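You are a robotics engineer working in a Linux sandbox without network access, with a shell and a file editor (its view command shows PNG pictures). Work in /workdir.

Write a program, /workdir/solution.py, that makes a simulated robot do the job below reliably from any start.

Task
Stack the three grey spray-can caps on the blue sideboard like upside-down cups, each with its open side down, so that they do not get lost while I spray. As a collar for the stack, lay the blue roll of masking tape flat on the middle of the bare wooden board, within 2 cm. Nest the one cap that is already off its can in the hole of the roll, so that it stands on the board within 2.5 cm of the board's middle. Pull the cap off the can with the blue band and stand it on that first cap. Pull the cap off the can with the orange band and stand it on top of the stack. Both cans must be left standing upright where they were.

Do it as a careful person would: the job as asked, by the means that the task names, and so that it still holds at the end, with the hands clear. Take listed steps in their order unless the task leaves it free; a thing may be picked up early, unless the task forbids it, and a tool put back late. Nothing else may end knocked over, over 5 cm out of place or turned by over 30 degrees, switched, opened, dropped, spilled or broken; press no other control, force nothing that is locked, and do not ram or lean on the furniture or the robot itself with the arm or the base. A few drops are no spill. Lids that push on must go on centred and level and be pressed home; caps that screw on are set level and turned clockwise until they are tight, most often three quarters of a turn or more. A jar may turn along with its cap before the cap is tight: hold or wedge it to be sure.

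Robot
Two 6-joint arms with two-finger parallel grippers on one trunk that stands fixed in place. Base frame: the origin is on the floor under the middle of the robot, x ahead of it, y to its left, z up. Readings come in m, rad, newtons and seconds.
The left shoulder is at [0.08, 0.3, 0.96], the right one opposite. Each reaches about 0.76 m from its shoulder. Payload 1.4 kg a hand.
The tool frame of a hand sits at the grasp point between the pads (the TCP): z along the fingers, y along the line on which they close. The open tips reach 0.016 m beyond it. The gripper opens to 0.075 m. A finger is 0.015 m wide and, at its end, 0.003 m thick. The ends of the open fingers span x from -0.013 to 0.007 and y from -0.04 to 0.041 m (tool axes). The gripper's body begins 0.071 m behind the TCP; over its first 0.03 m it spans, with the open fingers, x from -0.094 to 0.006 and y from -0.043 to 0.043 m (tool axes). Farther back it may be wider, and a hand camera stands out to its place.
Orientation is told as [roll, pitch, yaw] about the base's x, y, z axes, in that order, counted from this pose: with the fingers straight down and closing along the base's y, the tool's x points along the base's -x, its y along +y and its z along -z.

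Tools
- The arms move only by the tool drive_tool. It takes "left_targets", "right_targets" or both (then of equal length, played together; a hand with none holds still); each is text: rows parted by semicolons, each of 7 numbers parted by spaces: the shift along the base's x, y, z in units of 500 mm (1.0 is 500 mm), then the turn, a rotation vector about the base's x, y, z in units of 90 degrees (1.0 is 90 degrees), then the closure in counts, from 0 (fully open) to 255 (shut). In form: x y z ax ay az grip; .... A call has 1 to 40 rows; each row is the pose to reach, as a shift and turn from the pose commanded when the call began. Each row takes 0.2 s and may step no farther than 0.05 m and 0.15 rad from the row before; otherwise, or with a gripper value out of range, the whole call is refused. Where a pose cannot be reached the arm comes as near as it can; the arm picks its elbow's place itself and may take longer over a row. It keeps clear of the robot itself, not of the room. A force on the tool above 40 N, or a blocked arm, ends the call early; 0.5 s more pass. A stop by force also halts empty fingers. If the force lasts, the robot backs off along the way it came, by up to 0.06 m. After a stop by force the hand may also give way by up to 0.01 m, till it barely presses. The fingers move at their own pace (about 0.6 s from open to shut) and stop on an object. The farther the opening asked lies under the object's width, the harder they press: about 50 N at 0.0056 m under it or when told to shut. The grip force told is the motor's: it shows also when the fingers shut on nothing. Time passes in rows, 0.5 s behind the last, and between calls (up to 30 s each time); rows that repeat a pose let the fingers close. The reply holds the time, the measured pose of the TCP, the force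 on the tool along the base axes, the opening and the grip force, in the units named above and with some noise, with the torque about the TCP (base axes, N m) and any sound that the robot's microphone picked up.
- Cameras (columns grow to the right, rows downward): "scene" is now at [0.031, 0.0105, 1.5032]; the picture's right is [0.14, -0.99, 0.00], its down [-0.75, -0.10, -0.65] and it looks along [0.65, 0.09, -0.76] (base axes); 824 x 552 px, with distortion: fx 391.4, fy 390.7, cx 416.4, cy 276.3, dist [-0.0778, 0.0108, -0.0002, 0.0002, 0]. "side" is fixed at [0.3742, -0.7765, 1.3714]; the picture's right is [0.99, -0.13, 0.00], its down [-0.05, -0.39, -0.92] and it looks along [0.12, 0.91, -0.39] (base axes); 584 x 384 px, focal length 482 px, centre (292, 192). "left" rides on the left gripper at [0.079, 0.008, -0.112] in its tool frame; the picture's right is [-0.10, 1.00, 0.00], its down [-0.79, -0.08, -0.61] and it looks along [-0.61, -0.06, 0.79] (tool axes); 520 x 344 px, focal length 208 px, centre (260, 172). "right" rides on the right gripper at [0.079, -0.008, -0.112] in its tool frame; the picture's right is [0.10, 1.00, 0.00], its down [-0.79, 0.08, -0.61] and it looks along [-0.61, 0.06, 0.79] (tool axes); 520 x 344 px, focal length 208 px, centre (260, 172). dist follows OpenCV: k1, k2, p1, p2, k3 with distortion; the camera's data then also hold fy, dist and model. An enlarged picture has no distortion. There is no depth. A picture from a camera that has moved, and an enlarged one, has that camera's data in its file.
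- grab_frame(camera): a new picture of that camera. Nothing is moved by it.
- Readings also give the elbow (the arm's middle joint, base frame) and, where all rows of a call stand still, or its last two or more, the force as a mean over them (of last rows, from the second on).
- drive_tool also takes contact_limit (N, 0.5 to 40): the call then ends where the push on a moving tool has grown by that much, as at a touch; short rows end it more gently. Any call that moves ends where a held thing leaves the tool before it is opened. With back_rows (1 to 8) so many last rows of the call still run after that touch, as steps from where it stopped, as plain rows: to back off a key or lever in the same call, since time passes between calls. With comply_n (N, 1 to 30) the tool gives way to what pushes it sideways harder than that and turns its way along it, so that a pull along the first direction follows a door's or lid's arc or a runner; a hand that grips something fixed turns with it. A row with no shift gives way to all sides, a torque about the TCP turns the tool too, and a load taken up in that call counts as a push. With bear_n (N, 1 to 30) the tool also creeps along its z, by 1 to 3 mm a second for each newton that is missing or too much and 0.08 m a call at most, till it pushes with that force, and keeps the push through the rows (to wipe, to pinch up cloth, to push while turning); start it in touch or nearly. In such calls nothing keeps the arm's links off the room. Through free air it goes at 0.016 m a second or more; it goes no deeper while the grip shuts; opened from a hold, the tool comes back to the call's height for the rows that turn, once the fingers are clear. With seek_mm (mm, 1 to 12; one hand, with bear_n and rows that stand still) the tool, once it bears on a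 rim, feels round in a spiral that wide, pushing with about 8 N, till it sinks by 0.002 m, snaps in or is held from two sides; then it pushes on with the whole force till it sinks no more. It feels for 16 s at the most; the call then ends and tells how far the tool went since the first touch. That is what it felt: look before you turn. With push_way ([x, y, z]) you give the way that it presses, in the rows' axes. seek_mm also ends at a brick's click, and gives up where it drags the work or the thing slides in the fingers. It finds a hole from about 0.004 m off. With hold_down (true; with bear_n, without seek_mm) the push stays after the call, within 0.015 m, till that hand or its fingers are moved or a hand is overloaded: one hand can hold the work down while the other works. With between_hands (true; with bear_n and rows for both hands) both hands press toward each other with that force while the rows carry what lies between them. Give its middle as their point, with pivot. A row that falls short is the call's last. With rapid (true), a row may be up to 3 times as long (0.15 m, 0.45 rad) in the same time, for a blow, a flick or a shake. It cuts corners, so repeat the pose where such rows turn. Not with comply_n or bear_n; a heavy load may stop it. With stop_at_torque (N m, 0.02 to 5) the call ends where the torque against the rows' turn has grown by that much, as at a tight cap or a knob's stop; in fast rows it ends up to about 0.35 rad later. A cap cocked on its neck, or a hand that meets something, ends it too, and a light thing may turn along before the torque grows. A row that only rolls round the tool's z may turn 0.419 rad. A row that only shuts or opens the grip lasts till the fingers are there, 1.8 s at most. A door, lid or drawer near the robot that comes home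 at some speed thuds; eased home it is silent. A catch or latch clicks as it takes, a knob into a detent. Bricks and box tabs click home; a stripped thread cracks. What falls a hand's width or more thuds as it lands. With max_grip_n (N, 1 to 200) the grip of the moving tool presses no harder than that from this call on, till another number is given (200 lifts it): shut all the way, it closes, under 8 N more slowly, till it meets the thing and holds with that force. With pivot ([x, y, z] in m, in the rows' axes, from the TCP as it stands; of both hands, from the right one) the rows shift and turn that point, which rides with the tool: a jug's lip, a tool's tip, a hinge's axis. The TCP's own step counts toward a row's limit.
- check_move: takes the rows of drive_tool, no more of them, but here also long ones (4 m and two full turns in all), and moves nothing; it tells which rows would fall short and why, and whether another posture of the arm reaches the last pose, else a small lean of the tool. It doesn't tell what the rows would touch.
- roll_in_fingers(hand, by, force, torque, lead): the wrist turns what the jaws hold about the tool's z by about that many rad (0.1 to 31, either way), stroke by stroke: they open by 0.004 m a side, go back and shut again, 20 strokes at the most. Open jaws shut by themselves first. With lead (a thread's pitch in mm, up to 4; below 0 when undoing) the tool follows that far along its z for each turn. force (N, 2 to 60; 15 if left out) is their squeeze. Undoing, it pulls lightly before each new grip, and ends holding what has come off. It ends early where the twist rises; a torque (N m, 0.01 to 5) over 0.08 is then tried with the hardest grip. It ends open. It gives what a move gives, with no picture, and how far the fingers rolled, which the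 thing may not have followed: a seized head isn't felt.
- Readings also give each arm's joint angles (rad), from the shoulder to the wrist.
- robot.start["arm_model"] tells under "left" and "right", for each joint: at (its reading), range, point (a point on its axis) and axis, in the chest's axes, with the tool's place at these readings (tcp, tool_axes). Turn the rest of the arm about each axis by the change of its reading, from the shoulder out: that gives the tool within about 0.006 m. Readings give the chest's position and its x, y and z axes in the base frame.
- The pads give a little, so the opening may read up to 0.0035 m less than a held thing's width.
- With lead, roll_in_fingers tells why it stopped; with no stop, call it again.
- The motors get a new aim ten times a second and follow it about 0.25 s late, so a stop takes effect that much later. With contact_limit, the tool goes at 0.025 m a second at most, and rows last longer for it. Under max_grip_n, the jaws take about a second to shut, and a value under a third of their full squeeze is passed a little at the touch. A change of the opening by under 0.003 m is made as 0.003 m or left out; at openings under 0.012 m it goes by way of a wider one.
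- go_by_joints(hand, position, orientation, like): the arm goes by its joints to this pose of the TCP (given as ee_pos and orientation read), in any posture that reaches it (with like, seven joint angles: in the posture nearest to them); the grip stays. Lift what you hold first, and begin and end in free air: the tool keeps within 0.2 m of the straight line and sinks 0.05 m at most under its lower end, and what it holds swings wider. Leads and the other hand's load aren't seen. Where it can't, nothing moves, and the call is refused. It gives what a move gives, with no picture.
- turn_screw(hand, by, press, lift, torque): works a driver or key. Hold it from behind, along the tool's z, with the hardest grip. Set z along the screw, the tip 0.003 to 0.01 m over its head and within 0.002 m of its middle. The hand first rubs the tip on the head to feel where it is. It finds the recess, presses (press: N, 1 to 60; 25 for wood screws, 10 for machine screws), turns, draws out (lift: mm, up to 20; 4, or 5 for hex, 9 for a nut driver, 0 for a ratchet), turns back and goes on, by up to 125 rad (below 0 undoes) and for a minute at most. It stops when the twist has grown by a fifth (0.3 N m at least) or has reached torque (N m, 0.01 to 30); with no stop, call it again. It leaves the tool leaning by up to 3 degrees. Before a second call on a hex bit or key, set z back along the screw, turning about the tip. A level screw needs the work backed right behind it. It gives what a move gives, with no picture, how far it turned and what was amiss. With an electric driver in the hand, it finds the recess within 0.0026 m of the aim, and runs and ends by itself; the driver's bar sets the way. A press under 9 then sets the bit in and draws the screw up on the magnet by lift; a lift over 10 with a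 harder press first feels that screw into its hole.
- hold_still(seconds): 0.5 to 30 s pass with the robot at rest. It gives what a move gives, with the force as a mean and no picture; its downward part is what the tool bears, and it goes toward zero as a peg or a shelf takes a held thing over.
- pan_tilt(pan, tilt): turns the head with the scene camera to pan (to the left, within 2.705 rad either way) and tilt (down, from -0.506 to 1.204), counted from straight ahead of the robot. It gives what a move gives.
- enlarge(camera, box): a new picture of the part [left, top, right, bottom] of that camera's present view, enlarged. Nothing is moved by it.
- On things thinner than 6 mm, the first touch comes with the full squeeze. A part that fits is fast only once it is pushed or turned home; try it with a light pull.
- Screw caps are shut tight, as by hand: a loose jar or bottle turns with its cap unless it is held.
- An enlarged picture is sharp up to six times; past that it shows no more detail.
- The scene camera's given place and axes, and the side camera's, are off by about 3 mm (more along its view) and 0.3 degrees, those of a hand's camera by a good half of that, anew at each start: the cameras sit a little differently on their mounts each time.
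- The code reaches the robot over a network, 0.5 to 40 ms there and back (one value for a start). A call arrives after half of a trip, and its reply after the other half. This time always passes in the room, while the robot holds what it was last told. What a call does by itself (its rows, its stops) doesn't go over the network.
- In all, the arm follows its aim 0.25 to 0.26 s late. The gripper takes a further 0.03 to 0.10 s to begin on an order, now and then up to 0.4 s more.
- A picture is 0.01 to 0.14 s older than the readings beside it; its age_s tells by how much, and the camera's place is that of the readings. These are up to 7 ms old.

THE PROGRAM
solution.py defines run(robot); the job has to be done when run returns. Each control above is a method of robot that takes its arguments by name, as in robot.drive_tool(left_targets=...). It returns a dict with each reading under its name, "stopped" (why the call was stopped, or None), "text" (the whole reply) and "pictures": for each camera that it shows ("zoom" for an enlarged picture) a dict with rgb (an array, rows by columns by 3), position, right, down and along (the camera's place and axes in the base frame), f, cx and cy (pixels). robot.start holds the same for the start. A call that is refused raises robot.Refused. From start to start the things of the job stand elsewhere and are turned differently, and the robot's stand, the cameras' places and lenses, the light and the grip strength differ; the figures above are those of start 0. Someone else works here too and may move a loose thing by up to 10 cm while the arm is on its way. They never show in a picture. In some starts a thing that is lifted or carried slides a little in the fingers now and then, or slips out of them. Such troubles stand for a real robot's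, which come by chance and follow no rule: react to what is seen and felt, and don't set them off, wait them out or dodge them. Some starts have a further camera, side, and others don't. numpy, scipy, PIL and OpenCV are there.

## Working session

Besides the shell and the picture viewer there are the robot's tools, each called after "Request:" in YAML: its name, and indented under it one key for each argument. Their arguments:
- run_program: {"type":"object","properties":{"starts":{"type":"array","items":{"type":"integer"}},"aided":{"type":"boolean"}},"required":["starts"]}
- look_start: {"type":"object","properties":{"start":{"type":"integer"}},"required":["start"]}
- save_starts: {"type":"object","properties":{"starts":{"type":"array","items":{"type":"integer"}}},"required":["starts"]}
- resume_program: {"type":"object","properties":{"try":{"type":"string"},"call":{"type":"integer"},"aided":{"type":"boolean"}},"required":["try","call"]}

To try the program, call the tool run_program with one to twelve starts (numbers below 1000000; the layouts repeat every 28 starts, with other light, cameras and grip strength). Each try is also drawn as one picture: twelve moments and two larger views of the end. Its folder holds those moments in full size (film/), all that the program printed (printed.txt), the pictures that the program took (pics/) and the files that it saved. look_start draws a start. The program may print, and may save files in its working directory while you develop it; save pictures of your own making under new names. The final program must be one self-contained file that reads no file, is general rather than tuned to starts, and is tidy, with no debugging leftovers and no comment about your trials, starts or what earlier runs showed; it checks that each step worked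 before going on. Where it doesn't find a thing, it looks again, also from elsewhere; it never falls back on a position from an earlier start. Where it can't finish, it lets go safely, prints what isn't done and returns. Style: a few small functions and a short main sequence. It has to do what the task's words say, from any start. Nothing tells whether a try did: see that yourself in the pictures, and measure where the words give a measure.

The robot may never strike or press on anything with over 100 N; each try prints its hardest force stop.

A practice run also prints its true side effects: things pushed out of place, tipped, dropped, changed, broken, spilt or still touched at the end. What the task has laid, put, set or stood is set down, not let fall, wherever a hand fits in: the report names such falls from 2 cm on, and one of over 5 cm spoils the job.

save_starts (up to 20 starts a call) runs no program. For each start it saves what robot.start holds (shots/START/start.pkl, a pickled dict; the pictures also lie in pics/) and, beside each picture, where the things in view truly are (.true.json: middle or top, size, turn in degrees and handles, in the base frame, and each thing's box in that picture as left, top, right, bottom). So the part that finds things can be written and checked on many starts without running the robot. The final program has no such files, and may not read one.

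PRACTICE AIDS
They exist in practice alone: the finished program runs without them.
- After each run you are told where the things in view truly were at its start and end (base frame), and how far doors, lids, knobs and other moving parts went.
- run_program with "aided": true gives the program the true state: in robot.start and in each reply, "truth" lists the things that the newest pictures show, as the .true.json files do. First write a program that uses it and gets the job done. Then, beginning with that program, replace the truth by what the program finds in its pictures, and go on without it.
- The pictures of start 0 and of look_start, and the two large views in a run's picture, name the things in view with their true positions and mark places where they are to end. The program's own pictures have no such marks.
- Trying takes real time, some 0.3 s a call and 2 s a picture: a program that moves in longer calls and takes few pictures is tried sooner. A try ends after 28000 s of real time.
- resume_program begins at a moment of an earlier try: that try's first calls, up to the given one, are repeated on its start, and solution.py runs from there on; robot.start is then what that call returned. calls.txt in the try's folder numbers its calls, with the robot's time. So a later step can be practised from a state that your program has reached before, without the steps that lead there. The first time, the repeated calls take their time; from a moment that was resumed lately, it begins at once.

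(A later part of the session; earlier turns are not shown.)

```bash
cd /workdir && cat parts/f_job.py
```

```text
# ---------------------------------------------------------------- handling things

TAPE_GRIPS = [Grip(0.023, (30, 70), 45, [(0.015, 0.055), (0, 0.026)], aside=way * 0.047, force=30, width=0.042,
                   holds=(0.012, 0.03)) for way in (1, -1)]
LOOSE_GRIP = Grip(0.045, (46, 66), 56, [(0.06, 0.04), (0.03, 0.012)], back=0.003, force=15)
TUMBLED_GRIP = Grip(0.04, (50, 62), 58, LOOSE_GRIP.stages, back=0.004, force=15)
TIPPED_GRIP = Grip(0.03, (-40, -20), -32, [(-0.04, 0.1)])
PULL_GRIP = Grip(0.036, (44, 76), 54, [(0.07, 0.015), (0.035, 0.003)], back=0.003)
CAN_GRIP = Grip(0.11, (82, 88), 86, [(0.075, 0.02), (0.04, 0.005)], shut=0.058, holds=(0.061, 0.07))
HOVER = Grip(0.13, (40, 60), 50, [], back=0.06)


def park_pose(arm):
    place = np.array([0.3, 0.42 * arm.side, 1.08])
    return Pose(place, tool_axes(heading(arm, place), 1.05))


def unfold(arms, world):
    """Lifts both hands from between the things, out of the head camera's way, and checks the cameras' mounts."""
    drive({arm: arm.rows_to([Pose([*arm.pose.p[:2], 1.07], tool_axes(0, 0.6)), park_pose(arm)], 0.025) for arm in arms})
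    for bearer in (*arms, world):
        bearer.calibrate()


def park(arm):
    if norm(arm.pose.p - park_pose(arm).p) > 0.05:
        travel(arm, park_pose(arm))


def take_bearings(arms, world):
    """Learns the offsets of the joints from looks at the roll and the board in several postures."""
    tape, board = world.tape, world.board
    for arm in arms:
        arm.forget()
        for shape, thing, lean in [(TAPE, tape, 0), (TAPE, tape, -0.8), (TAPE, tape, 0.6), (BOARD, board, 0)]:
            facing = heading(arm, thing.p) + lean * arm.side
            cost, (tool,) = agree_on(Site(arm, HOVER, thing.p, world.posts(), facing=facing, leeway=20 if lean else 40))
            if cost < 0.8 or not arm.offsets.any():
                travel(arm, tool)
                arm.learn(shape, thing)
        park(arm)
    world.survey()
    if world.lost or max(norm(world.tape.p - tape.p), norm(world.board.p - board.p)) > 0.008:
        raise Trouble("the roll or the board has moved meanwhile")
    world.has_bearings = True


def approach(arm, tool, shape, thing):
    """Goes to a pose short of a thing and sees from there where it truly is."""
    travel(arm, tool)
    if arm.held:
        arm.check_hold()
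    arm.sight(shape, thing, 0.025)


def shut_on(arm, shape, thing, grip, tool):
    """Steers the fingers round a thing by the hand's camera and shuts them."""
    arm.width = grip.width
    approach(arm, backed(tool, *grip.stages[0]), shape, thing)
    arm.way = grip
    for stage in [*grip.stages[1:], (0, 0)]:
        for _ in range(3):
            arm.settle(backed(tool, *stage), 0.0015)
            if (grip is CAN_GRIP and not any(stage)) or arm.sight(shape, thing) < 0.002:
                break
    arm.grip(grip.shut, grip.force)
    if not grip.holds[0] < arm.opening < grip.holds[1]:
        raise Trouble("the fingers did not shut on the thing")


def lift(arm, height):
    goal = arm.pose + height * UP
    for _ in range(8):
        if arm.miss(goal)[0][2] > 0.005:
            arm.shift(*arm.miss(goal))


def take(arm, shape, thing, grip, tool):
    """Picks up a cap or the roll."""
    shut_on(arm, shape, thing, grip, tool)
    arm.held, arm.held_at = shape, arm.pose.inverse() * thing
    arm.check_hold()
    arm.world.remove(thing)
    lift(arm, 0.035)
    arm.check_hold()


def righting(arm, tool):
    """The turn from a tool pose that makes the held thing upright."""
    return rotvec(swing(tool.R @ arm.held_at.R[:, 2], UP))


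def tool_for(arm, foot, tool, most=0.15, lean=0):
    """The pose near the given one in which the held thing stands at a place, righted by a limited turn."""
    R = turn(-lean * tool.R[:, 1]) @ turn(clipped(righting(arm, tool), most)) @ tool.R
    load = Pose(R=R) * arm.held_at
    return Pose(foot - flat(load.p) - arm.held.bottom(load) * UP, R)


def aim(arm, foot, tool):
    """The pose in which the held thing stands at a place: upright or, where reach is short, leaning back a little."""
    if norm(righting(arm, tool)) > 0.2:
        raise Trouble(f"the thing has turned in the {arm.name} hand")
    slack = arm.balls(tool_for(arm, foot, tool))[2]
    return tool_for(arm, foot, tool, lean=0 if arm.held in CANS else np.clip(4 * (0.025 - slack), 0, 0.09))


def let_go(arm):
    """Opens the fingers and draws them back the way they came."""
    grip, arm.held, arm.way = arm.way, None, None
    arm.grip(grip.width)
    raised = arm.reading + 0.008 * UP
    drive({arm: arm.rows_to([raised, backed(raised, *grip.stages[0])], 0.008)})


def free_spots(world, posts, radius):
    """Places on the open middle of the sideboard, where both hands can work."""
    spots = lattice(ALONG_TOP, [0.04, 0.2], [0.04, 0.04]) + [max(world.front, 0.4) + 0.04, 0, TABLE]
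    gaps = gap_to_posts(spots[:, None], radius, posts)
    return spots[gaps >= min(0.03, gaps.max())]


def plan_aside(arm, shape, grip, tilt, posts):
    """Cost, spot and tool pose for setting down a thing that is held at a tilt, where it can well be taken again."""
    def plan(spot, way):
        site = Site(arm, grip, spot, posts, **way)
        costs = site.costs + 8 * abs(grip.tilts - tilt)
        if shape is LYING:
            again = Site(arm.other, TUMBLED_GRIP, spot, posts, **way).costs.min()
        else:
            again = sum(Site(one, LOOSE_GRIP, spot, posts).costs.min() for one in (arm, arm.other))
        return costs.min() + again + abs(spot[1]), spot, site.pose(costs.argmin())

    across = [dict(facing=yaw, leeway=0) for yaw in arm.side * np.radians([60, 75, 90])]
    return cheapest(plan(spot, way) for spot in free_spots(arm.world, posts, shape.radius)
                    for way in (across if grip is TIPPED_GRIP else [{}]))


def put_aside(arm):
    """Sets the held cap or roll down on a free spot."""
    tilt = level_numbers(tool_for(arm, UP, arm.pose, np.pi))[4]
    _, spot, tool = plan_aside(arm, arm.held, arm.way, tilt, arm.world.posts())
    travel(arm, tool_for(arm, spot + 0.035 * UP, tool, 0.06), 0.02)
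    with suppress(Trouble):
        arm.check_hold()
    arm.touch_down(tool_for(arm, spot, tool, 0.06))
    if arm.held in CAPS:
        arm.world.loose[Pose(spot)] = arm.held
    else:
        arm.world.tape = Pose(spot)
    let_go(arm)


# ---------------------------------------------------------------- the cans

def can_site(arm, foot, posts, **how):
    return Site(arm, CAN_GRIP, foot, posts, CAN.post(foot), **how)


def burden(arm, *places):
    """The cost of bearing a can as far out as these places; it counts for more after a setback."""
    reach = max(norm(flat(place - shoulder_axis(arm.side))) for place in places)
    return 7 * (1 + arm.world.attempt) * reach + 60 * max(reach - 0.57, 0)


def take_can(arm, name, tool):
    can = arm.world.cans[name]
    shut_on(arm, CAN_TOP if arm.world.capped[name] else BARE_TOP, can, CAN_GRIP, tool)
    arm.held, arm.held_at = arm.world.can_shape(name), arm.pose.inverse() * can
    arm.world.homes.setdefault(name, can)


def stand_can(arm):
    """Stands the held can where it is."""
    arm.touch_down(tool_for(arm, arm.world.ground((arm.pose * arm.held_at).p), arm.pose, 0))


def carry_can(arm, name, foot, tool):
    """Carries the held can low over the top, stands it at a place and keeps it in the fingers."""
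    def check_height(most):
        if (arm.pose * arm.held_at).p[2] > TABLE + most:
            raise Trouble("the can has slid in the fingers")

    del arm.world.cans[name]
    try:
        lift(arm, 0.022)
        check_height(0.045)
        arm.follow(route(arm, aim(arm, foot + 0.026 * UP, tool)), 0.015)
        arm.touch_down(aim(arm, foot, tool))
        check_height(0.018)
    finally:
        arm.world.cans[name] = Pose(flat((arm.pose * arm.held_at).p) + TABLE * UP)


def move_can(arms, world, name, place):
    can = world.cans[name]
    posts = world.posts(without=[can])
    plans = {arm: agree_on(can_site(arm, can.p, posts), can_site(arm, place.p, posts)) for arm in arms}
    arm = min(arms, key=lambda arm: plans[arm][0] + burden(arm, can.p, place.p))
    pick, put = plans[arm][1]
    take_can(arm, name, pick)
    carry_can(arm, name, place.p, put)
    let_go(arm)


def arm_balls(arm, tools):
    return [np.concatenate(part) for part in zip(*(arm.balls(tool)[:2] for tool in tools))]


def stand_aside(arm, name, tools):
    """Stands a can, for a while, clear of the arm in these poses and of the head's sight, rather at a side."""
    world, arms, can = arm.world, (arm, arm.other), arm.world.cans[name]
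    posts, balls = world.posts(without=[can]), arm_balls(arm, tools)
    sights = np.vstack([np.linspace(thing.p, world.view.camera.p, 30) for thing in [world.board, *world.loose]])

    def cost(spot):
        gaps = [gap_to_posts(*balls, CAN.post(spot)) - 0.03, gap_to_posts(sights, 0.02, CAN.post(spot)),
                gap_to_posts(np.linspace(can.p, spot, 4)[1:], CAP_R, posts)]
        handling = min(can_site(one, spot, posts).costs.min() + burden(one, can.p, spot) for one in arms)
        return sum(map(crowding, gaps)) + handling + 3 * norm(spot - can.p) + (abs(spot[1]) < 0.2)

    spots = lattice(ALONG_TOP, [0.08, 0.2], [0.04, 0.04]) + [world.front + 0.08, can.p[1], TABLE]
    spots = sorted(spots[world.is_bare(spots)], key=cost)
    if len(spots) <= world.attempt // 2:
        raise Trouble("there is no room to stand a can aside")
    world.lay_bys[name] = Pose(spots[world.attempt // 2])
    move_can(arms, world, name, world.lay_bys[name])


def make_room(arm, tools):
    """Stands a can aside if the arm would brush it in one of these poses; tells whether it did."""
    for name, can in arm.world.cans.items():
        if gap_to_posts(*arm_balls(arm, tools), arm.world.can_shape(name).post(can.p)) < 0.006:
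            stand_aside(arm, name, tools)
            return True
    return False


def look_behind_cans(arms, world):
    """Looks with a hand's camera where the head cannot, and stands aside a can that has something behind it."""
    for name in sorted(set(world.cans) - world.searched):
        can = world.cans[name]
        arm, behind = arms[int(can.p[1] < 0)], Pose(can.p + 0.11 * unit(flat(can.p)))
        travel(arm, Pose([0.36, 0.4 * arm.side, 1.06], tool_axes(-0.6 * arm.side, 0.7)))
        view = arm.view()
        park(arm)
        patch = view.project(behind.apply(lattice(ALONG_TOP, [0.025, 0.025], [0.0025, 0.0025])))
        if norm(view.read(view.grain(), patch)).max() > 0.8:
            _, tools = agree_on(Site(arm, LOOSE_GRIP, behind.p, world.posts(without=[can])))
            world.loose[behind] = CAP
            stand_aside(arm, name, tools)
            return world.searched.add(name)
    raise Trouble("nothing is hidden behind the cans")


# ---------------------------------------------------------------- the roll and the stack

def lay_tape(arms, world):
    tape, goal = world.tape, world.board.p + BOARD_H * UP
    posts = world.posts(without=[tape])
    _, (pick, put), arm, grip = cheapest(
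        (*agree_on(Site(arm, grip, tape.p, posts), Site(arm, grip, goal, posts[posts[:, 3] > goal[2]])), arm, grip)
        for arm in arms for grip in TAPE_GRIPS)
    if make_room(arm, [pick, put]):
        return
    goal[0] -= np.clip(0.05 - arm.balls(put)[2], 0, 0.01)
    take(arm, TAPE, tape, grip, pick)
    approach(arm, backed(aim(arm, goal, put), 0.03, 0.04), BOARD, world.board)
    arm.settle(aim(arm, goal + 0.016 * UP, put), 0.003)
    arm.check_hold()
    arm.sight(BOARD, world.board)
    arm.touch_down(aim(arm, goal, put))
    world.tape = Pose(goal)
    let_go(arm)


def stack_site(arm, grip):
    world = arm.world
    foot = world.stack[-1].p + CAP_H * UP if world.stack else world.tape.p
    return Site(arm, grip, foot, world.posts(without=[*world.stack, *world.loose, world.tape]))


def hover(arm, base, under, put, gap, tolerance):
    """Centres the held cap over its base; from so near, the stack shows too little of itself to tell its lean."""
    foot = under.p + (base.height + gap) * UP
    for _ in range(5):
        arm.settle(aim(arm, foot, put), 0.6 * tolerance)
        arm.check_hold()
        arm.sight(base, under, doubt=FREE if base is TAPE else STEADY)
        if norm(arm.miss(aim(arm, foot, put))[0]) < tolerance:
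            return


def is_seated(arm, foot):
    """Whether the held cap is down at a place and upright enough to stay there."""
    cap = arm.pose * arm.held_at
    return norm(flat(cap.p - foot)) < 0.004 and CAP.bottom(cap) - foot[2] < 0.006 and cap.R[2, 2] > np.cos(0.12)


def stack_cap(arm, put):
    """Stands the held cap in the roll or on the top cap, and lets go only when it is seated."""
    world = arm.world
    under = world.stack[-1] if world.stack else world.tape
    base = Shape(CAP.hull, collar=world.tape.p - under.p) if world.stack else TAPE
    rim = under.p + base.height * UP
    foot = rim if world.stack else under.p
    approach(arm, backed(aim(arm, rim, put), 0.075, 0.03), base, under)
    hover(arm, base, under, put, 0.022, 0.006)
    for _ in range(3):
        hover(arm, base, under, put, 0.012 if world.stack else 0.007, 0.002)
        arm.touch_down(aim(arm, foot, put), seen=True)
        if is_seated(arm, foot):
            world.stack.append(Pose(foot))
            return let_go(arm)
        lift(arm, rim[2] - foot[2] + 0.015)
    raise Trouble("the cap does not sit centred and upright")


def stack_loose_cap(arms, world):
    """Stacks the lightest of the loose caps; their greys darken in the order of the stack."""
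    cap = max(world.loose, key=lambda cap: world.view.lightness(cap.apply(ring(0.015, CAP_H, 12))))
    posts = world.posts(without=[cap])
    _, (pick, put), arm = cheapest((*agree_on(Site(arm, LOOSE_GRIP, cap.p, posts), stack_site(arm, LOOSE_GRIP)), arm)
                                   for arm in arms)
    if make_room(arm, [pick, put]):
        return
    take(arm, CAP, cap, LOOSE_GRIP, pick)
    stack_cap(arm, put)


def tip_over(arms, world, cap):
    """Gives a tumbled cap a quarter turn away from the hand; three at the most bring it upright."""
    def plan(arm, quarters, facing=None, leeway=60):
        cost, (pick,) = agree_on(Site(arm, TUMBLED_GRIP, cap.p, posts, facing=facing, leeway=leeway))
        more, _, put = plan_aside(arm, CAPS[(quarters + 1) % 4], TIPPED_GRIP, level_numbers(pick)[4] - np.pi / 2, posts)
        return cost + 0.1 * more - 1.5 * quarters, arm, quarters, pick, put

    posts, yaw = world.posts(without=[cap]), np.arctan2(cap.R[1, 0], cap.R[0, 0])
    ways = [(3, yaw, 0), (1, yaw + np.pi, 0)] if world.loose[cap] is LYING else [(2,)]
    _, arm, quarters, pick, put = cheapest(plan(arm, *way) for arm in arms for way in ways)
    if make_room(arm, [pick, put, backed(put, *TIPPED_GRIP.stages[0])]):
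        return
    cap.R = turn(level_numbers(pick)[3] * UP)
    take(arm, CAPS[quarters], cap, TUMBLED_GRIP, pick)
    arm.held, arm.way = CAPS[(quarters + 1) % 4], TIPPED_GRIP
    arm.held_at = arm.held_at * tipped(quarters) * tipped(quarters + 1).inverse()
    put_aside(arm)


def clear_away(arms, world):
    """Takes the top cap, or else the roll, from where it cannot stay to a free spot."""
    shape, thing, grips = (CAP, world.stack[-1], [LOOSE_GRIP]) if world.stack else (TAPE, world.tape, TAPE_GRIPS)
    posts = world.posts(without=world.stack + [world.tape])
    _, (pick,), arm, grip = cheapest((*agree_on(Site(arm, grip, thing.p, posts, R=thing.R)), arm, grip)
                                     for arm in arms for grip in grips)
    take(arm, shape, thing, grip, pick)
    put_aside(arm)


# ---------------------------------------------------------------- pulling the caps off

def plan_pull(holder, can, berth):
    """Cost, holder, work spot, the holder's poses at can, spot and berth, and the puller's at cap and stack."""
    puller, posts = holder.other, holder.world.posts(without=[can])
    here, back = (can_site(holder, place.p, posts) for place in (can, berth))
    stack = stack_site(puller, PULL_GRIP)
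    detour = 1 + min(stack_site(arm, LOOSE_GRIP).costs.min() for arm in (holder, puller))
    direct = stack.costs.min() < detour
    extra = (0 if direct else detour) + burden(holder, can.p, berth.p)
    least = (here.costs + back.costs).min() + (stack.costs.min() if direct else 0)
    spots, best = free_spots(holder.world, posts, CAP_R), (np.inf,)
    remote = extra + 4 * abs(spots[:, 1]) + norm(spots - can.p)
    for i, yaw in product(remote.argsort(), -holder.side * np.radians([80, 65, 95])):
        there = can_site(holder, spots[i], posts, facing=yaw, leeway=0, stages=[(0, 0.03)])
        cost, holding = agree_on(here, there, back)
        if remote[i] + max(cost, least) + 0.3 < best[0]:
            cap = Site(puller, PULL_GRIP, spots[i] + CAN_RIM * UP, posts, other=holder.balls(holding[1])[:2],
                       facing=yaw + holder.side * np.pi, leeway=35, stages=[*PULL_GRIP.stages, (0, 0.07)])
            more, (pull, put) = agree_on(cap, stack if direct else cap)
            plan = remote[i] + cost + more, holder, spots[i], *holding, pull, put if direct else None
            best = cheapest([best, plan])
    return best


def pull_apart(holder, puller):
    """Draws the cap up ever harder, at last in tugs, while the other hand keeps the can down; both stay level."""
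    starts = {arm: arm.pose for arm in (holder, puller)}
    rests = {arm: arm.command for arm in (holder, puller)}

    def parted():
        return holder.miss(starts[holder])[0][2] - puller.miss(starts[puller])[0][2] > 0.022

    def strained(arm, by):
        miss, twist = arm.miss(starts[arm])
        by = 0.5 * flat(miss) + (by + min(miss[2], 0) * (arm is holder)) * UP
        return [Pose(arm.command.p + by, turn(0.7 * twist) @ arm.command.R)]

    with suppress(Trouble, holder.robot.Refused):
        for _ in range(20):
            if not parted() and norm(puller.command.p - puller.reading.p) < 0.05:
                drive({holder: strained(holder, -0.0045), puller: strained(puller, 0.007)})
        for more in (0.4, 0.8, 1.2, 1.6, 2.0, 2.4):
            if not parted():
                shares = 1 + more * np.array([0.25, 0.5, 0.75, 1, 1, 0.75, 0.5, 0.25, 0])
                drive({arm: list(arm.reading.toward(arm.command, shares)) for arm in starts})
    done = parted()
    if done:
        rests[puller] = puller.read_as(starts[puller] + max(0.06, puller.pose.p[2] - starts[puller].p[2]) * UP)
    drive({arm: arm.rows_to([rest], 0.015) for arm, rest in rests.items()})
    if not done:
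        raise Trouble("the cap does not come off")


def uncap(arms, world, name):
    for other in [other for other, spot in world.lay_bys.items() if abs(spot.p[1]) < 0.2]:
        del world.lay_bys[other]
        if other != name:
            return move_can(arms, world, other, world.homes[other])
    can = world.cans[name]
    berth = world.lay_bys.get(name, world.homes.get(name, can))
    _, holder, spot, pick, hold, back, pull, put = cheapest(plan_pull(arm, can, berth) for arm in arms)
    puller = holder.other
    take_can(holder, name, pick)
    carry_can(holder, name, spot, hold)
    can = world.cans[name]
    shut_on(puller, CAN_TOP, can, PULL_GRIP, pull + (can.p - spot))
    puller.held_at = puller.pose.inverse() * (can + CAN_RIM * UP)
    pull_apart(holder, puller)
    world.capped[name], holder.held, puller.held = False, BARE_CAN, CAP
    puller.check_hold()
    aside = max(can.p, berth.p, key=lambda place: place[1] * puller.side) + [0, 0.13 * puller.side, 0.26]
    travel(puller, Pose(aside, tool_axes(heading(puller, aside), level_numbers(pull)[4])))
    carry_can(holder, name, berth.p, back)
    let_go(holder)
    park(holder)
    if put is None:
        put_aside(puller)
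    else:
        stack_cap(puller, put)


# ---------------------------------------------------------------- the job

def next_step(arms, world):
    """The first part of the job that is not done, and what does it; a can out of its place may hide things."""
    missing = world.lost or (["a cap"] if world.has_bearings and world.lacks_cap() else [])
    stuck, able = missing and world.attempt > 3, world.has_bearings and len(world.cans) == 2
    if stuck or len(world.stack) == 3:
        world.lay_bys.clear()
    for name, home in world.homes.items() if able else []:
        berth = world.lay_bys.get(name, home)
        free = all(norm(cap.p - berth.p) > 0.08 for cap in world.loose)
        if (stuck or not world.capped[name]) and free and norm(world.cans[name].p - berth.p) > 0.02:
            return f"the can with the {name} band is not back in its place", lambda: move_can(arms, world, name, berth)
    if missing:
        search = (lambda: look_behind_cans(arms, world)) if able and world.attempt else None
        return f"{missing[0]} was not found", search
    if not world.has_bearings:
        return "the hands have not found their bearings", lambda: take_bearings(arms, world)
    if norm(flat(world.tape.p - world.board.p)) > (0.018 if world.stack else 0.014) or is_propped(world.tape):
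        step = clear_away if world.stack or is_propped(world.tape) else lay_tape
        return "the roll is not flat on the board's middle", lambda: step(arms, world)
    for cap, shape in world.loose.items():
        if shape is not CAP:
            return "a cap does not stand with its open side down", lambda: tip_over(arms, world, cap)
    if world.loose:
        return "a loose cap is not stacked", lambda: stack_loose_cap(arms, world)
    for name in ("blue", "orange"):
        if world.capped[name]:
            return f"the can with the {name} band still has its cap", lambda: uncap(arms, world, name)
    return None, None


def free_hands(arms):
    """Puts down whatever the hands still hold and takes them clear."""
    for arm in arms:
        if arm.way and (not arm.held or arm.opening < arm.way.holds[0]):
            let_go(arm)
    for arm in arms:
        if arm.held in CANS:
            stand_can(arm)
            let_go(arm)
    for arm in sorted(arms, key=lambda arm: arm.held is not None):
        if arm.held:
            arm.shift(0.03 * UP)
            put_aside(arm)
        park(arm)


def run(robot):
    world = World(robot)
    arms = left, right = Arm(robot, world, "left"), Arm(robot, world, "right")
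    left.other, right.other = right, left
    wanting = "the things were not found"
    for _ in range(40):
        try:
            free_hands(arms) if world.board else unfold(arms, world)
            world.survey()
            wanting, step = next_step(arms, world)
            if wanting is None:
                return print("The caps are stacked in the roll and both cans are in their places.")
            if step is None:
                raise Trouble(wanting)
            step()
            world.attempt = 0
        except (Trouble, robot.Refused) as trouble:
            print(f"Setback: {trouble}.")
            world.attempt += 1
            if world.attempt > 8:
                break
    with suppress(Trouble, robot.Refused):
        free_hands(arms)
    print(f"The job is not done: {wanting}, and the stack has {len(world.stack)} of its three caps.")
```

```bash
cd /workdir && ls runs/069_start716 && cat runs/069_start716/printed.txt && wc -l runs/069_start716/calls.txt && cat parts/d_arm.py
```

```text
calls.txt
film
film.png
pics
printed.txt
solution.py
Setback: the left arm did not get there.
The caps are stacked in the roll and both cans are in their places.
428 runs/069_start716/calls.txt

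# ---------------------------------------------------------------- the arms

UPPER_ARM, FOREARM = 0.264, 0.2522
LINK_RADII = [0.045, 0.045, 0.05, 0.038, 0.034, 0.035, 0.036, 0.038, 0.04, 0.042]
FINGER = [(-0.006, 0.012, -0.059, 0.016), (-0.032, 0.012, -0.059, 0.016), (-0.058, 0.012, -0.059, 0.016),
          (-0.082, 0.012, -0.06, 0.016), (-0.003, 0.008, -0.032, 0.012), (-0.028, 0.008, -0.034, 0.012),
          (-0.001, 0.003, -0.01, 0.009), (-0.017, 0.003, -0.01, 0.009), (-0.002, 0, 0.008, 0.009)]
JOINT_DOUBT = np.array([0.015, 0.035, 0.035, 0.04, 0.04, 0.04])


def shoulder_axis(side):
    return np.array([0.06, 0.3 * side, 0.96])


def hand_balls(side, opening):
    """Balls (x, y, z, radius) in tool axes that cover, first, the camera, then the wrist and, last, the fingers."""
    balls = [(0.086, 0.009 * side, -0.122, 0.016), (-0.1, 0, -0.165, 0.04)]
    balls += [(x, 0.1 * x * side, -0.127, 0.008) for x in (0.008, 0.032, 0.056)]
    balls += [(-0.044, 0, z, 0.032) for z in (-0.115, -0.145, -0.175, -0.205)]
    balls += [(x, y, -0.085, 0.02) for x in (-0.012, -0.044, -0.076) for y in (-0.03, 0, 0.03)]
    return np.array(balls + [(x, way * (opening / 2 + y), z, r) for way in (-1, 1) for x, y, z, r in FINGER])


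class Posture:
    """An arm at tool poses: its joints' angles, a point on each axis, these axes, and the reach that is left (m)."""

    def __init__(self, side, tool):
        x, y, z = (tool.R[..., i] for i in range(3))
        cross = tool.p - 0.0445 * x - 0.1655 * z
        out = unit(flat(cross - shoulder_axis(side)))
        across = np.cross(UP, out)
        link = unit(z - dot(z, across) * across)
        swivel = np.cross(across, link)
        shoulder, wrist = shoulder_axis(side) + 0.02 * out, cross - 0.0746 * link
        span = norm(wrist - shoulder)[..., None]

        def lean(v):
            return np.arctan2(dot(v, out), v[..., 2:])

        def corner(a, b, opposite):
            return np.arccos(np.clip((a ** 2 + b ** 2 - opposite ** 2) / (2 * a * b), -1, 1))

        rise = lean(wrist - shoulder) - corner(span, UPPER_ARM, FOREARM)
        bend = np.pi + 0.24 - corner(UPPER_ARM, FOREARM, span)
        pitch = lean(link) % (2 * np.pi) - rise - bend
        aside, roll = -np.arcsin(dot(z, across)), -np.arctan2(dot(swivel, y), dot(swivel, x))
        elbow = shoulder + UPPER_ARM * (np.sin(rise) * out + np.cos(rise) * UP)
        spare = [1.536 + rise, 3.054 - bend, 1.536 - abs(pitch), 1.53 - abs(aside), 2.06 - abs(roll)]
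        self.angles = np.concatenate([np.arctan2(out[..., 1:2], out[..., :1]), rise, bend, pitch, aside, roll], -1)
        self.points = np.stack([shoulder - 0.02 * out, shoulder, elbow, wrist, cross, cross], -2)
        self.axes = np.stack([UP + 0 * z, across, across, across, swivel, z], -2)
        self.slack = np.minimum(UPPER_ARM + FOREARM - span, 0.1 * np.minimum.reduce(spare))[..., 0]


def gap_to_posts(centres, radii, posts):
    centres, posts = centres.astype(np.float32)[..., None], posts.astype(np.float32).T
    aside = np.hypot(centres[..., 0, :] - posts[0], centres[..., 1, :] - posts[1]) - posts[2]
    above = centres[..., 2, :] - posts[3]
    gap = np.hypot(np.maximum(aside, 0), np.maximum(above, 0)) + np.minimum(np.maximum(aside, above), 0)
    return (gap.min(-1) - radii).min(-1)


def gap_to_balls(centres, radii, others, other_radii):
    squares = dot(centres, centres) + dot(others, others).T - 2 * centres @ others.T
    return ((np.sqrt(np.maximum(squares, 0)) - other_radii).min(-1) - radii).min(-1)


class Arm:
    """One arm. Its true pose is its reading, corrected by its joints' offsets and by its camera's last sight."""

    def __init__(self, robot, world, name):
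        self.robot, self.world, self.name, self.side = robot, world, name, 1 if name == "left" else -1
        self.other = None
        self.note(robot.start)
        self.forget()
        self.command, self.width, self.mount = self.reading, OPEN, np.zeros(3)
        self.held = self.held_at = self.way = None

    def forget(self):
        self.offsets, self.certainty, self.correction = np.zeros(6), np.diag(JOINT_DOUBT ** -2), Pose()

    def note(self, reply):
        R = Rotation.from_euler("xyz", reply[self.name + "_orientation"]).as_matrix() @ FLIP
        self.reading, self.opening = Pose(reply[self.name + "_ee_pos"], R), reply[self.name + "_opening"]
        self.joints, self.steered = reply[self.name + "_joint angles"], np.zeros((2, 6))

    def bent(self, tool, offsets):
        """The tool pose after small turns of the joints."""
        arm = Posture(self.side, tool)
        turns = offsets[:, None] * arm.axes
        return Pose(tool.p + np.cross(turns, tool.p[..., None, :] - arm.points).sum(-2), turn(turns.sum(-2)) @ tool.R)

    @property
    def pose(self):
        return self.bent(self.reading, self.offsets) * self.correction

    def read_as(self, tool):
        """The reading at which the tool truly has this pose."""
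        return self.bent(tool * self.correction.inverse(), -self.offsets)

    def balls(self, tool):
        """Balls that cover the arm at the given tool poses, and the reach that is left there."""
        arm = Posture(self.side, self.read_as(tool))
        shoulder, elbow, wrist = (arm.points[..., i:i + 1, :] for i in (1, 2, 3))
        hand = hand_balls(self.side, self.width if self.held is None else self.opening)
        centres = [shoulder + np.c_[[0.53, 0.76, 1]] * (elbow - shoulder),
                   wrist + np.c_[0:0.95:7j] * (elbow - wrist), tool.apply(hand[:, :3])]
        off_trunk = (centres[2][..., 0, ::2] - [0.17, 0.98]).max(-1)
        return np.concatenate(centres, -2), np.r_[LINK_RADII, hand[:, 3]], np.minimum(arm.slack, off_trunk)

    def unstretched(self, command):
        """The command, drawn back where it would straighten the elbow."""
        shoulder, wrist = Posture(self.side, command).points[[1, 3]]
        return command + unit(shoulder - wrist) * max(norm(wrist - shoulder) + 0.006 - UPPER_ARM - FOREARM, 0)

    def rows_to(self, commands, step):
        rows = [self.command]
        for command in map(self.unstretched, commands):
            way = max(norm(command.p - rows[-1].p), norm(rotvec(command.R @ rows[-1].R.T)) / 4)
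            count = max(int(np.ceil(way / step)), 1)
            rows += list(rows[-1].toward(command, np.arange(1, count + 1) / count))
        return rows[1:]

    def row_text(self, row):
        numbers = np.r_[(row.p - self.command.p) / 0.5, rotvec(row.R @ self.command.R.T) / (np.pi / 2)]
        return " ".join(f"{v:.5f}" for v in numbers) + f" {round(255 * (1 - self.width / OPEN))}"

    def follow(self, poses, step=0.03):
        """Moves the tool through the given true poses; the lead that bears a can grows with the reach."""
        lead = self.reading.inverse() * self.command if self.held in CANS else Pose()
        reach = [norm(flat(pose.p - shoulder_axis(self.side))) for pose in [self.pose, *poses]]
        leads = Pose().toward(lead, np.divide(reach[1:], reach[0]))
        drive({self: self.rows_to([self.read_as(pose) * lead for pose, lead in zip(poses, leads)], step)})
        if norm(self.miss(poses[-1])[0]) > 0.04:
            self.give_up()

    def give_up(self):
        """Takes the command back to where the arm has got to."""
        here, angles = self.reading, Rotation.from_matrix(self.reading.R @ FLIP).as_euler("xyz")
        try:
            self.note(self.robot.go_by_joints(hand=self.name, position=here.p.tolist(), orientation=angles.tolist(),
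                                              like=list(self.joints)))
            self.command = here
        except self.robot.Refused:
            drive({self: self.rows_to([here], 0.02)})
        raise Trouble(f"the {self.name} arm did not get there")

    def shift(self, by, twist=np.zeros(3)):
        drive({self: self.rows_to([Pose(self.command.p + by, turn(twist) @ self.command.R)], 0.012)})

    def steer(self, by, twist):
        """Leads the command on by the least turns of the joints; a joint that has stuck is led further."""
        arm, (angles, asked) = Posture(self.side, self.reading), self.steered
        effect = np.c_[np.cross(arm.axes, self.reading.p - arm.points) / 0.001, arm.axes / 0.015]
        turns = np.linalg.solve(effect @ effect.T + np.eye(6) / 0.02 ** 2, effect @ np.r_[by / 0.001, twist / 0.015])
        stuck = ((arm.angles - angles) * asked < 0.3 * asked ** 2) & (asked * turns > 0)
        drive({self: self.rows_to([self.bent(self.command, turns + stuck * np.clip(2 * turns, -0.004, 0.004))], 0.02)})
        self.steered = arm.angles, turns

    def miss(self, pose):
        """The shift and the turn that are still wanting to a pose."""
        return pose.p - self.pose.p, rotvec(pose.R @ self.pose.R.T)

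    def settle(self, pose, tolerance):
        """Goes to a pose and leads the command on until the soft joints have followed."""
        for count in range(12):
            miss, twist = self.miss(pose)
            if norm(miss) < tolerance and norm(twist) < 0.025:
                return
            if norm(self.command.p - self.reading.p) > 0.04:
                break
            (self.shift if count == 0 and norm(miss) > 0.014 else self.steer)(miss, twist)
        if norm(self.miss(pose)[0]) > 0.008:
            self.give_up()

    def touch_down(self, pose, seen=False):
        """Sinks to a pose; unless the ground there was seen, it goes on until the load stands by itself."""
        stalled, start, rest = 0, self.pose.p[2], None
        for _ in range(60):
            before, (miss, twist) = self.pose.p[2], self.miss(pose)
            if seen and -miss[2] < 0.002:
                return
            self.steer(flat(miss) - (0.002 if seen and -miss[2] < 0.007 else 0.003) * UP, twist)
            stalled = stalled + 1 if before - self.pose.p[2] < 0.0007 else 0
            push = self.reading.p[2] - self.command.p[2]
            if not (stalled and rest):
                rest = self.command if push > 0 else None
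            near = -miss[2] < (0.004 if start - before > 0.003 else 0.001)
            if rest and ((stalled >= 2 and (near or push > 0.02)) or push > 0.035):
                return drive({self: self.rows_to([rest], 0.012)})
        raise Trouble(f"the {self.name} hand found nothing to stand its load on")

    def grip(self, width, force=200):
        self.width = width
        drive({self: [self.command]}, max_grip_n=force)

    def calibrate(self):
        """Finds how the camera sits on its mount from where it shows the open fingers."""
        view = View(self.robot.grab_frame(camera=self.name), self.reading.inverse())
        seen, match = fit(view, FINGERS, Pose(), [0.003] * 3 + [1e-6] * 3,
                          lattice(np.eye(3), [0.005] * 3, [0.001] * 3))
        if match > 0.7:
            self.mount = -seen.p

    def view(self):
        view = View(self.robot.grab_frame(camera=self.name), self.pose * Pose(self.mount) * self.reading.inverse())
        tool, half = self.pose, self.opening / 2
        view.screen(tool.apply(np.array(list(product((-0.094, 0.01), (-0.05, 0.05), (-0.06, -0.1))))))
        for way in (-1, 1):
            finger = [(0.01, 0, 0.017), (-0.01, 0, 0.017), (0.01, 0.005, 0.017), (0.011, 0, -0.07),
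                      (-0.06, 0, -0.06), (0.011, 0.028, -0.07), (0.011, 0.028, -0.05), (-0.06, 0.028, -0.06)]
            view.screen(tool.apply((np.array(finger) + [0, half, 0]) * [1, way, 1]),
                        lambda points, way=way: way * (points - tool.p) @ tool.R[:, 1] > half + 0.002)
        return view

    def spot(self, view, shape, guess, span, doubt=FREE):
        ray = unit(guess.p + shape.middle - view.camera.p)
        across = unit(np.cross(ray, view.camera.R[:, 1]))
        grain = 0.009 * norm(guess.p + shape.middle - view.camera.p)
        shifts = lattice([across, np.cross(ray, across), ray], [span, span, 0.8 * span], [grain, grain, 4 * grain])
        return fit(view, shape, guess, doubt, shifts)

    def look_at(self, shape, pose, span, doubt=FREE):
        """Where a standing thing seems to be from this hand; a can shows too little of itself to tell its lean."""
        view = self.view()
        self.world.screen(view, shape, pose)
        if self.held:
            view.screen((self.pose * self.held_at).apply(self.held.hull))
        tall = shape.height > 2 * CAP_H
        seen, match = self.spot(view, shape, pose, span, UNTURNED if tall else doubt)
        if match < 0.55:
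            match = fit(view, shape, seen, FREE)[1]
        if match < 0.55 or norm(seen.p - pose.p) > 1.5 * span or (tall and abs(seen.p - pose.p)[2] > 0.013):
            raise Trouble(f"the {self.name} hand does not see the thing where it was")
        return seen

    def learn(self, shape, pose):
        """Improves the joints' offsets by a look at a thing that stands at a known place."""
        seen = self.look_at(shape, pose, 0.045)
        arm = Posture(self.side, self.reading)
        noise = np.array([0.004, 0.004, 0.004, 0.017, 0.017])
        effect = np.c_[np.cross(arm.axes, seen.p - arm.points), np.cross(arm.axes, UP)[:, :2]] / noise
        self.certainty += effect @ effect.T
        error = np.r_[pose.p - seen.p, (pose.R - seen.R)[:2, 2]]
        self.offsets += np.linalg.solve(self.certainty, effect @ (error / noise))

    def sight(self, shape, pose, span=0.012, doubt=FREE):
        """Corrects the arm's pose by a thing that stands at a known place; returns how far the tool was off."""
        seen, before = self.look_at(shape, pose, span, doubt), self.pose
        true = Pose(pose.p, swing(seen.R[:, 2], pose.R[:, 2])) * Pose(-seen.p) * before
        self.correction = self.correction * before.inverse() * true
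        return norm(true.p - before.p)

    def check_hold(self):
        """Measures how the held cap or roll lies in the fingers."""
        if self.opening < self.way.holds[0]:
            raise Trouble(f"the {self.name} hand has lost what it held")
        shape, doubt = self.held, STEADY if self.held in CAPS[1:] else FREE
        if shape in CAPS:
            across, squeeze = self.held_at.R[1], min(self.opening + 0.0004 - 2 * CAP_R, 0) / (2 * CAP_R)
            shape = Shape(shape.hull + squeeze * dot(shape.hull, across) * across)
        view, fits = self.view(), []
        for pivot in (0, 0.25, -0.25, 0.5, -0.5):
            guess = self.pose * Pose(R=turn(np.array([0, pivot, 0]))) * self.held_at
            fits.append(self.spot(view, shape, guess, 0.012, doubt))
            if fits[-1][1] > 0.65:
                break
        seen, match = best_fit(fits)
        if match < 0.55:
            raise Trouble(f"the {self.name} hand does not see what it holds")
        self.held_at = self.pose.inverse() * seen


def drive(moves, **options):
    """Plays rows of commanded poses for one arm or both."""
    arm = next(iter(moves))
    count = max(map(len, moves.values()))
    for first in range(0, count, 40):
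        rows = {one: (rows + rows[-1:] * count)[first:min(first + 40, count)] for one, rows in moves.items()}
        reply = arm.robot.drive_tool(**{one.name + "_targets": "; ".join(map(one.row_text, rows[one])) for one in rows},
                                     **options)
        leads = {one: one.reading.inverse() * one.command for one in rows}
        short = "out of reach" in reply["text"]
        for one in (arm, arm.other):
            one.note(reply)
            if "commanded pose is now the measured" in reply["text"]:
                one.command = one.reading
            elif one in rows:
                one.command = one.reading * leads[one] if short or reply["stopped"] else rows[one][-1]
        if reply["stopped"]:
            raise Trouble(reply["stopped"])
        if short:
            return
```

```bash
cd /workdir && cat parts/e_plan.py && cat stub_main.py && cat lg.sh
```

```text
# ---------------------------------------------------------------- planning

def level_pose(numbers):
    """Tool poses from rows of x, y, z, yaw and tilt."""
    return Pose(numbers[..., :3], tool_axes(numbers[..., 3], numbers[..., 4]))


def level_numbers(pose):
    ahead = np.cross(pose.R[:, 1], UP)
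    return np.r_[pose.p, np.arctan2(ahead[1], ahead[0]), np.arctan2(pose.R[:, 2] @ ahead, -pose.R[2, 2])]


def heading(arm, place):
    return np.arctan2(*(place - shoulder_axis(arm.side))[1::-1])


def backed(pose, back, up):
    """The tool pose, drawn back level along its fingers and lifted."""
    return pose + (up * UP - back * np.cross(pose.R[..., 1], UP))


def crowding(gap):
    """The cost of passing something this closely."""
    return 30 * np.maximum(0.03 - gap, 0) + 200 * np.maximum(0.012 - gap, 0) + 1000 * np.maximum(-gap, 0)


def straining(slack):
    return 20 * np.maximum(0.05 - slack, 0) + 150 * np.maximum(0.028 - slack, 0) + 2000 * np.maximum(0.012 - slack, 0)


def pose_cost(arm, tool, posts, other=None, own=None):
    """How bad tool poses are for reach and room; own are posts that only the fingers may touch."""
    centres, radii, slack = arm.balls(tool)
    body, body_radii = centres[..., :-2 * len(FINGER), :], radii[:-2 * len(FINGER)]
    gaps = [gap_to_posts(centres, radii, posts), 3 * (body[..., 2] - body_radii - TABLE).min(-1)]
    if other is not None:
        gaps.append(gap_to_balls(centres, radii, *other))
    if own is not None:
        gaps.append(gap_to_posts(body, body_radii, own) + 0.012)
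    return sum(map(crowding, gaps)) + straining(slack)


class Site:
    """A place at which a hand takes or leaves a thing, with the cost of each tilt and its best yaw."""

    def __init__(self, arm, grip, foot, posts, own=None, other=None, facing=None, leeway=60, stages=None, R=np.eye(3)):
        self.grip, self.foot, self.place = grip, foot, Pose(foot, R)
        turns = np.radians(np.arange(-leeway, leeway + 1, 5))
        yaws = turns + (heading(arm, foot) if facing is None else facing)
        tool = self.place * grip.pose(yaws, grip.tilts[:, None])
        cost = np.maximum.reduce([pose_cost(arm, backed(tool, *stage), posts, other, own)
                                  for stage in [(0, 0), *(stages or grip.stages)]])
        cost += 0.4 * abs(turns - (0, 0, 0.45, -0.45)[arm.world.attempt % 4])
        self.costs, self.yaws = cost.min(1), yaws[cost.argmin(1)]

    def pose(self, choice):
        return self.place * self.grip.pose(self.yaws[choice], self.grip.tilts[choice])


def cheapest(plans):
    return min(plans, key=lambda plan: plan[0])


def agree_on(*sites):
    """The cost and the tool poses of the one tilt that suits all sites best."""
    grip = sites[0].grip
    costs = sum(site.costs for site in sites) + 0.5 * abs(grip.tilts - grip.best_tilt)
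    return costs.min(), [site.pose(costs.argmin()) for site in sites]


class Grip:
    """How a thing is held: the TCP's height over its foot and its offset from its axis, and the way in."""

    def __init__(self, height, tilts, best_tilt, stages, aside=0.0, back=0.0, force=200, width=OPEN, shut=0.0,
                 holds=(0.05, 0.07)):
        self.height, self.aside, self.back, self.stages = height, aside, back, stages
        self.tilts, self.best_tilt = np.radians(np.arange(tilts[0], tilts[1] + 1, 2)), np.radians(best_tilt)
        self.force, self.width, self.shut, self.holds = force, width, shut, holds

    def pose(self, yaw, tilt):
        R = tool_axes(yaw, tilt)
        return backed(Pose(self.aside * R[..., 1], R), self.back, self.height)


def passage_cost(arm, numbers):
    """How bad it is to pass through poses, for the arm and for what it holds."""
    tool, posts = level_pose(numbers), arm.world.posts()
    cost = pose_cost(arm, tool, posts, arm.other.balls(arm.other.pose)[:2]) + crowding(tool.p[..., 2] - TABLE - 0.02)
    if arm.held:
        ends = [ring(arm.held.radius - 0.01, height, 8) for height in (0.01, arm.held.height - 0.01)]
        load = (tool * arm.held_at).apply(np.vstack(ends))
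        cost += crowding(gap_to_posts(load, 0.012, posts)) + crowding(load[..., 2].min(-1) - TABLE - 0.005)
    return cost


def improve_stops(arm, stops, random):
    """Shifts the stops between the ends of a way at random, as long as that makes it better."""
    spread = np.array([0.08, 0.08, 0.08, 0.25, 0 if arm.held else 0.15])
    for scale in (1, 1, 0.6, 0.4, 0.25, 0.15):
        ways = np.repeat(stops[None], 60, 0)
        ways[1:, 1:-1] += scale * spread * random.normal(size=(59, 2, 5)) * (random.random((59, 2, 5)) < 0.6)
        legs = np.diff(ways, axis=1)
        cost = passage_cost(arm, ways[:, :-1, None] + np.c_[0.125:1:8j] * legs[:, :, None])
        stops = ways[(norm(legs * [1, 1, 1, 0.15, 0.15]) * (1 + 10 * cost.mean(2))).sum(1).argmin()]
    return stops


def route(arm, goal, random=np.random.default_rng(0)):
    """Tool poses that lead to the goal round all things and the other arm."""
    start, end = level_numbers(arm.pose), level_numbers(goal)
    for height, share in [(0, 0.25), (0.15, 0.1), (0.06, 0.25), (0.25, 0), (0, 0.33)]:
        stops = start + np.c_[[0, share, 1 - share, 1]] * (end - start)
        stops[1:3, 2] = np.maximum(stops[1:3, 2], min(start[2], end[2]) + height)
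        stops = improve_stops(arm, stops, random)
        numbers = np.vstack([np.linspace(a, b, int(norm((b - a) * [1, 1, 1, 0.25, 0.25]) / 0.024) + 1, endpoint=False)
                             for a, b in zip(stops, stops[1:])] + [end])
        cost = passage_cost(arm, numbers)
        if cost.max() < max(cost[0], min(cost[-1], 10)) + 1.2:
            return list(level_pose(numbers[1:-1])) + [goal]
    raise Trouble(f"there is no clear way for the {arm.name} arm")


def travel(arm, goal, step=0.03):
    """Takes the hand elsewhere, where its camera's last sight no longer holds."""
    arm.correction = Pose()
    arm.follow(route(arm, goal), step)
import sys; sys.path.insert(0,'/workdir')
import harness
def run(robot):
    g,robot=harness.build(robot)
    g['run'](robot)
#!/bin/bash
# lg.sh run from to [grep -v pattern]
awk -v a=$2 -v b=$3 '{n=substr($1,2)+0} n>=a && n<=b' runs/$1/log.txt | grep -v TRUTH | grep -vE "${4:-zzzz}" | cut -c1-${5:-170}
```

```bash
cd /workdir && cut -c1-200 runs/069_start716/calls.txt | sed -n 230,345p; ls runs/069_start716/film
```

```text
230 292.1 s drive_tool
231 303.3 s drive_tool
232 307.5 s drive_tool
233 308.4 s drive_tool
234 309.2 s drive_tool
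235 309.9 s drive_tool
236 310.7 s drive_tool
237 311.4 s drive_tool
238 312.1 s drive_tool
239 312.9 s drive_tool
240 313.6 s drive_tool
241 314.4 s drive_tool
242 315.1 s drive_tool
243 315.8 s drive_tool
244 316.6 s drive_tool
245 317.3 s drive_tool
246 318.1 s drive_tool
247 318.8 s drive_tool
248 319.5 s drive_tool
249 320.3 s drive_tool
250 321.0 s drive_tool
251 321.7 s drive_tool
252 322.5 s drive_tool
253 323.4 s drive_tool
254 324.4 s drive_tool
255 327.3 s drive_tool
256 333.7 s drive_tool
257 339.7 s drive_tool
258 339.7 s grab_frame
259 339.9 s grab_frame
260 342.0 s drive_tool
261 342.0 s grab_frame
262 342.2 s grab_frame
263 343.1 s drive_tool
264 343.9 s drive_tool
265 343.9 s grab_frame
266 344.1 s grab_frame
267 345.0 s drive_tool
268 345.7 s drive_tool
269 346.5 s drive_tool
270 347.2 s drive_tool
271 347.9 s drive_tool
272 348.9 s drive_tool
273 351.8 s drive_tool
274 360.2 s drive_tool
275 361.2 s pan_tilt
276 361.2 s grab_frame
277 362.8 s enlarge
278 363.2 s enlarge
279 363.5 s enlarge
280 364.3 s enlarge
281 365.1 s enlarge
282 378.8 s drive_tool
283 378.8 s grab_frame
284 380.4 s drive_tool
285 381.2 s drive_tool
286 381.2 s grab_frame
287 382.7 s drive_tool
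288 383.4 s drive_tool
289 384.3 s drive_tool
290 385.3 s drive_tool
291 386.2 s drive_tool
292 387.1 s drive_tool
293 388.1 s drive_tool
294 388.8 s drive_tool
295 396.3 s drive_tool
296 397.1 s go_by_joints
297 397.8 s drive_tool
298 398.6 s drive_tool
299 399.3 s drive_tool
300 400.1 s drive_tool
301 400.8 s drive_tool
302 401.7 s drive_tool
303 402.7 s drive_tool
304 405.6 s drive_tool
305 414.2 s drive_tool
306 415.4 s pan_tilt
307 415.4 s grab_frame
308 417.0 s enlarge
309 417.6 s enlarge
310 417.9 s enlarge
311 418.7 s enlarge
312 419.3 s enlarge
313 432.1 s drive_tool
314 432.1 s grab_frame
315 433.7 s drive_tool
316 434.5 s drive_tool
317 435.2 s drive_tool
318 435.9 s drive_tool
319 436.7 s drive_tool
320 436.7 s grab_frame
321 438.1 s drive_tool
322 438.9 s drive_tool
323 440.3 s drive_tool
324 441.3 s drive_tool
325 442.2 s drive_tool
326 443.1 s drive_tool
327 447.5 s drive_tool
328 448.3 s drive_tool
329 449.0 s drive_tool
330 449.7 s drive_tool
331 450.5 s drive_tool
332 451.2 s drive_tool
333 452.0 s drive_tool
334 452.7 s drive_tool
335 453.4 s drive_tool
336 454.2 s drive_tool
337 454.9 s drive_tool
338 455.7 s drive_tool
339 456.4 s drive_tool
340 457.1 s drive_tool
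341 457.9 s drive_tool
342 458.6 s drive_tool
343 459.3 s drive_tool
344 460.1 s drive_tool
345 460.9 s drive_tool
00_0s.png
01_18s.png
02_54s.png
03_92s.png
04_119s.png
05_149s.png
06_185s.png
07_236s.png
08_303s.png
09_401s.png
10_493s.png
11_565s.png
```

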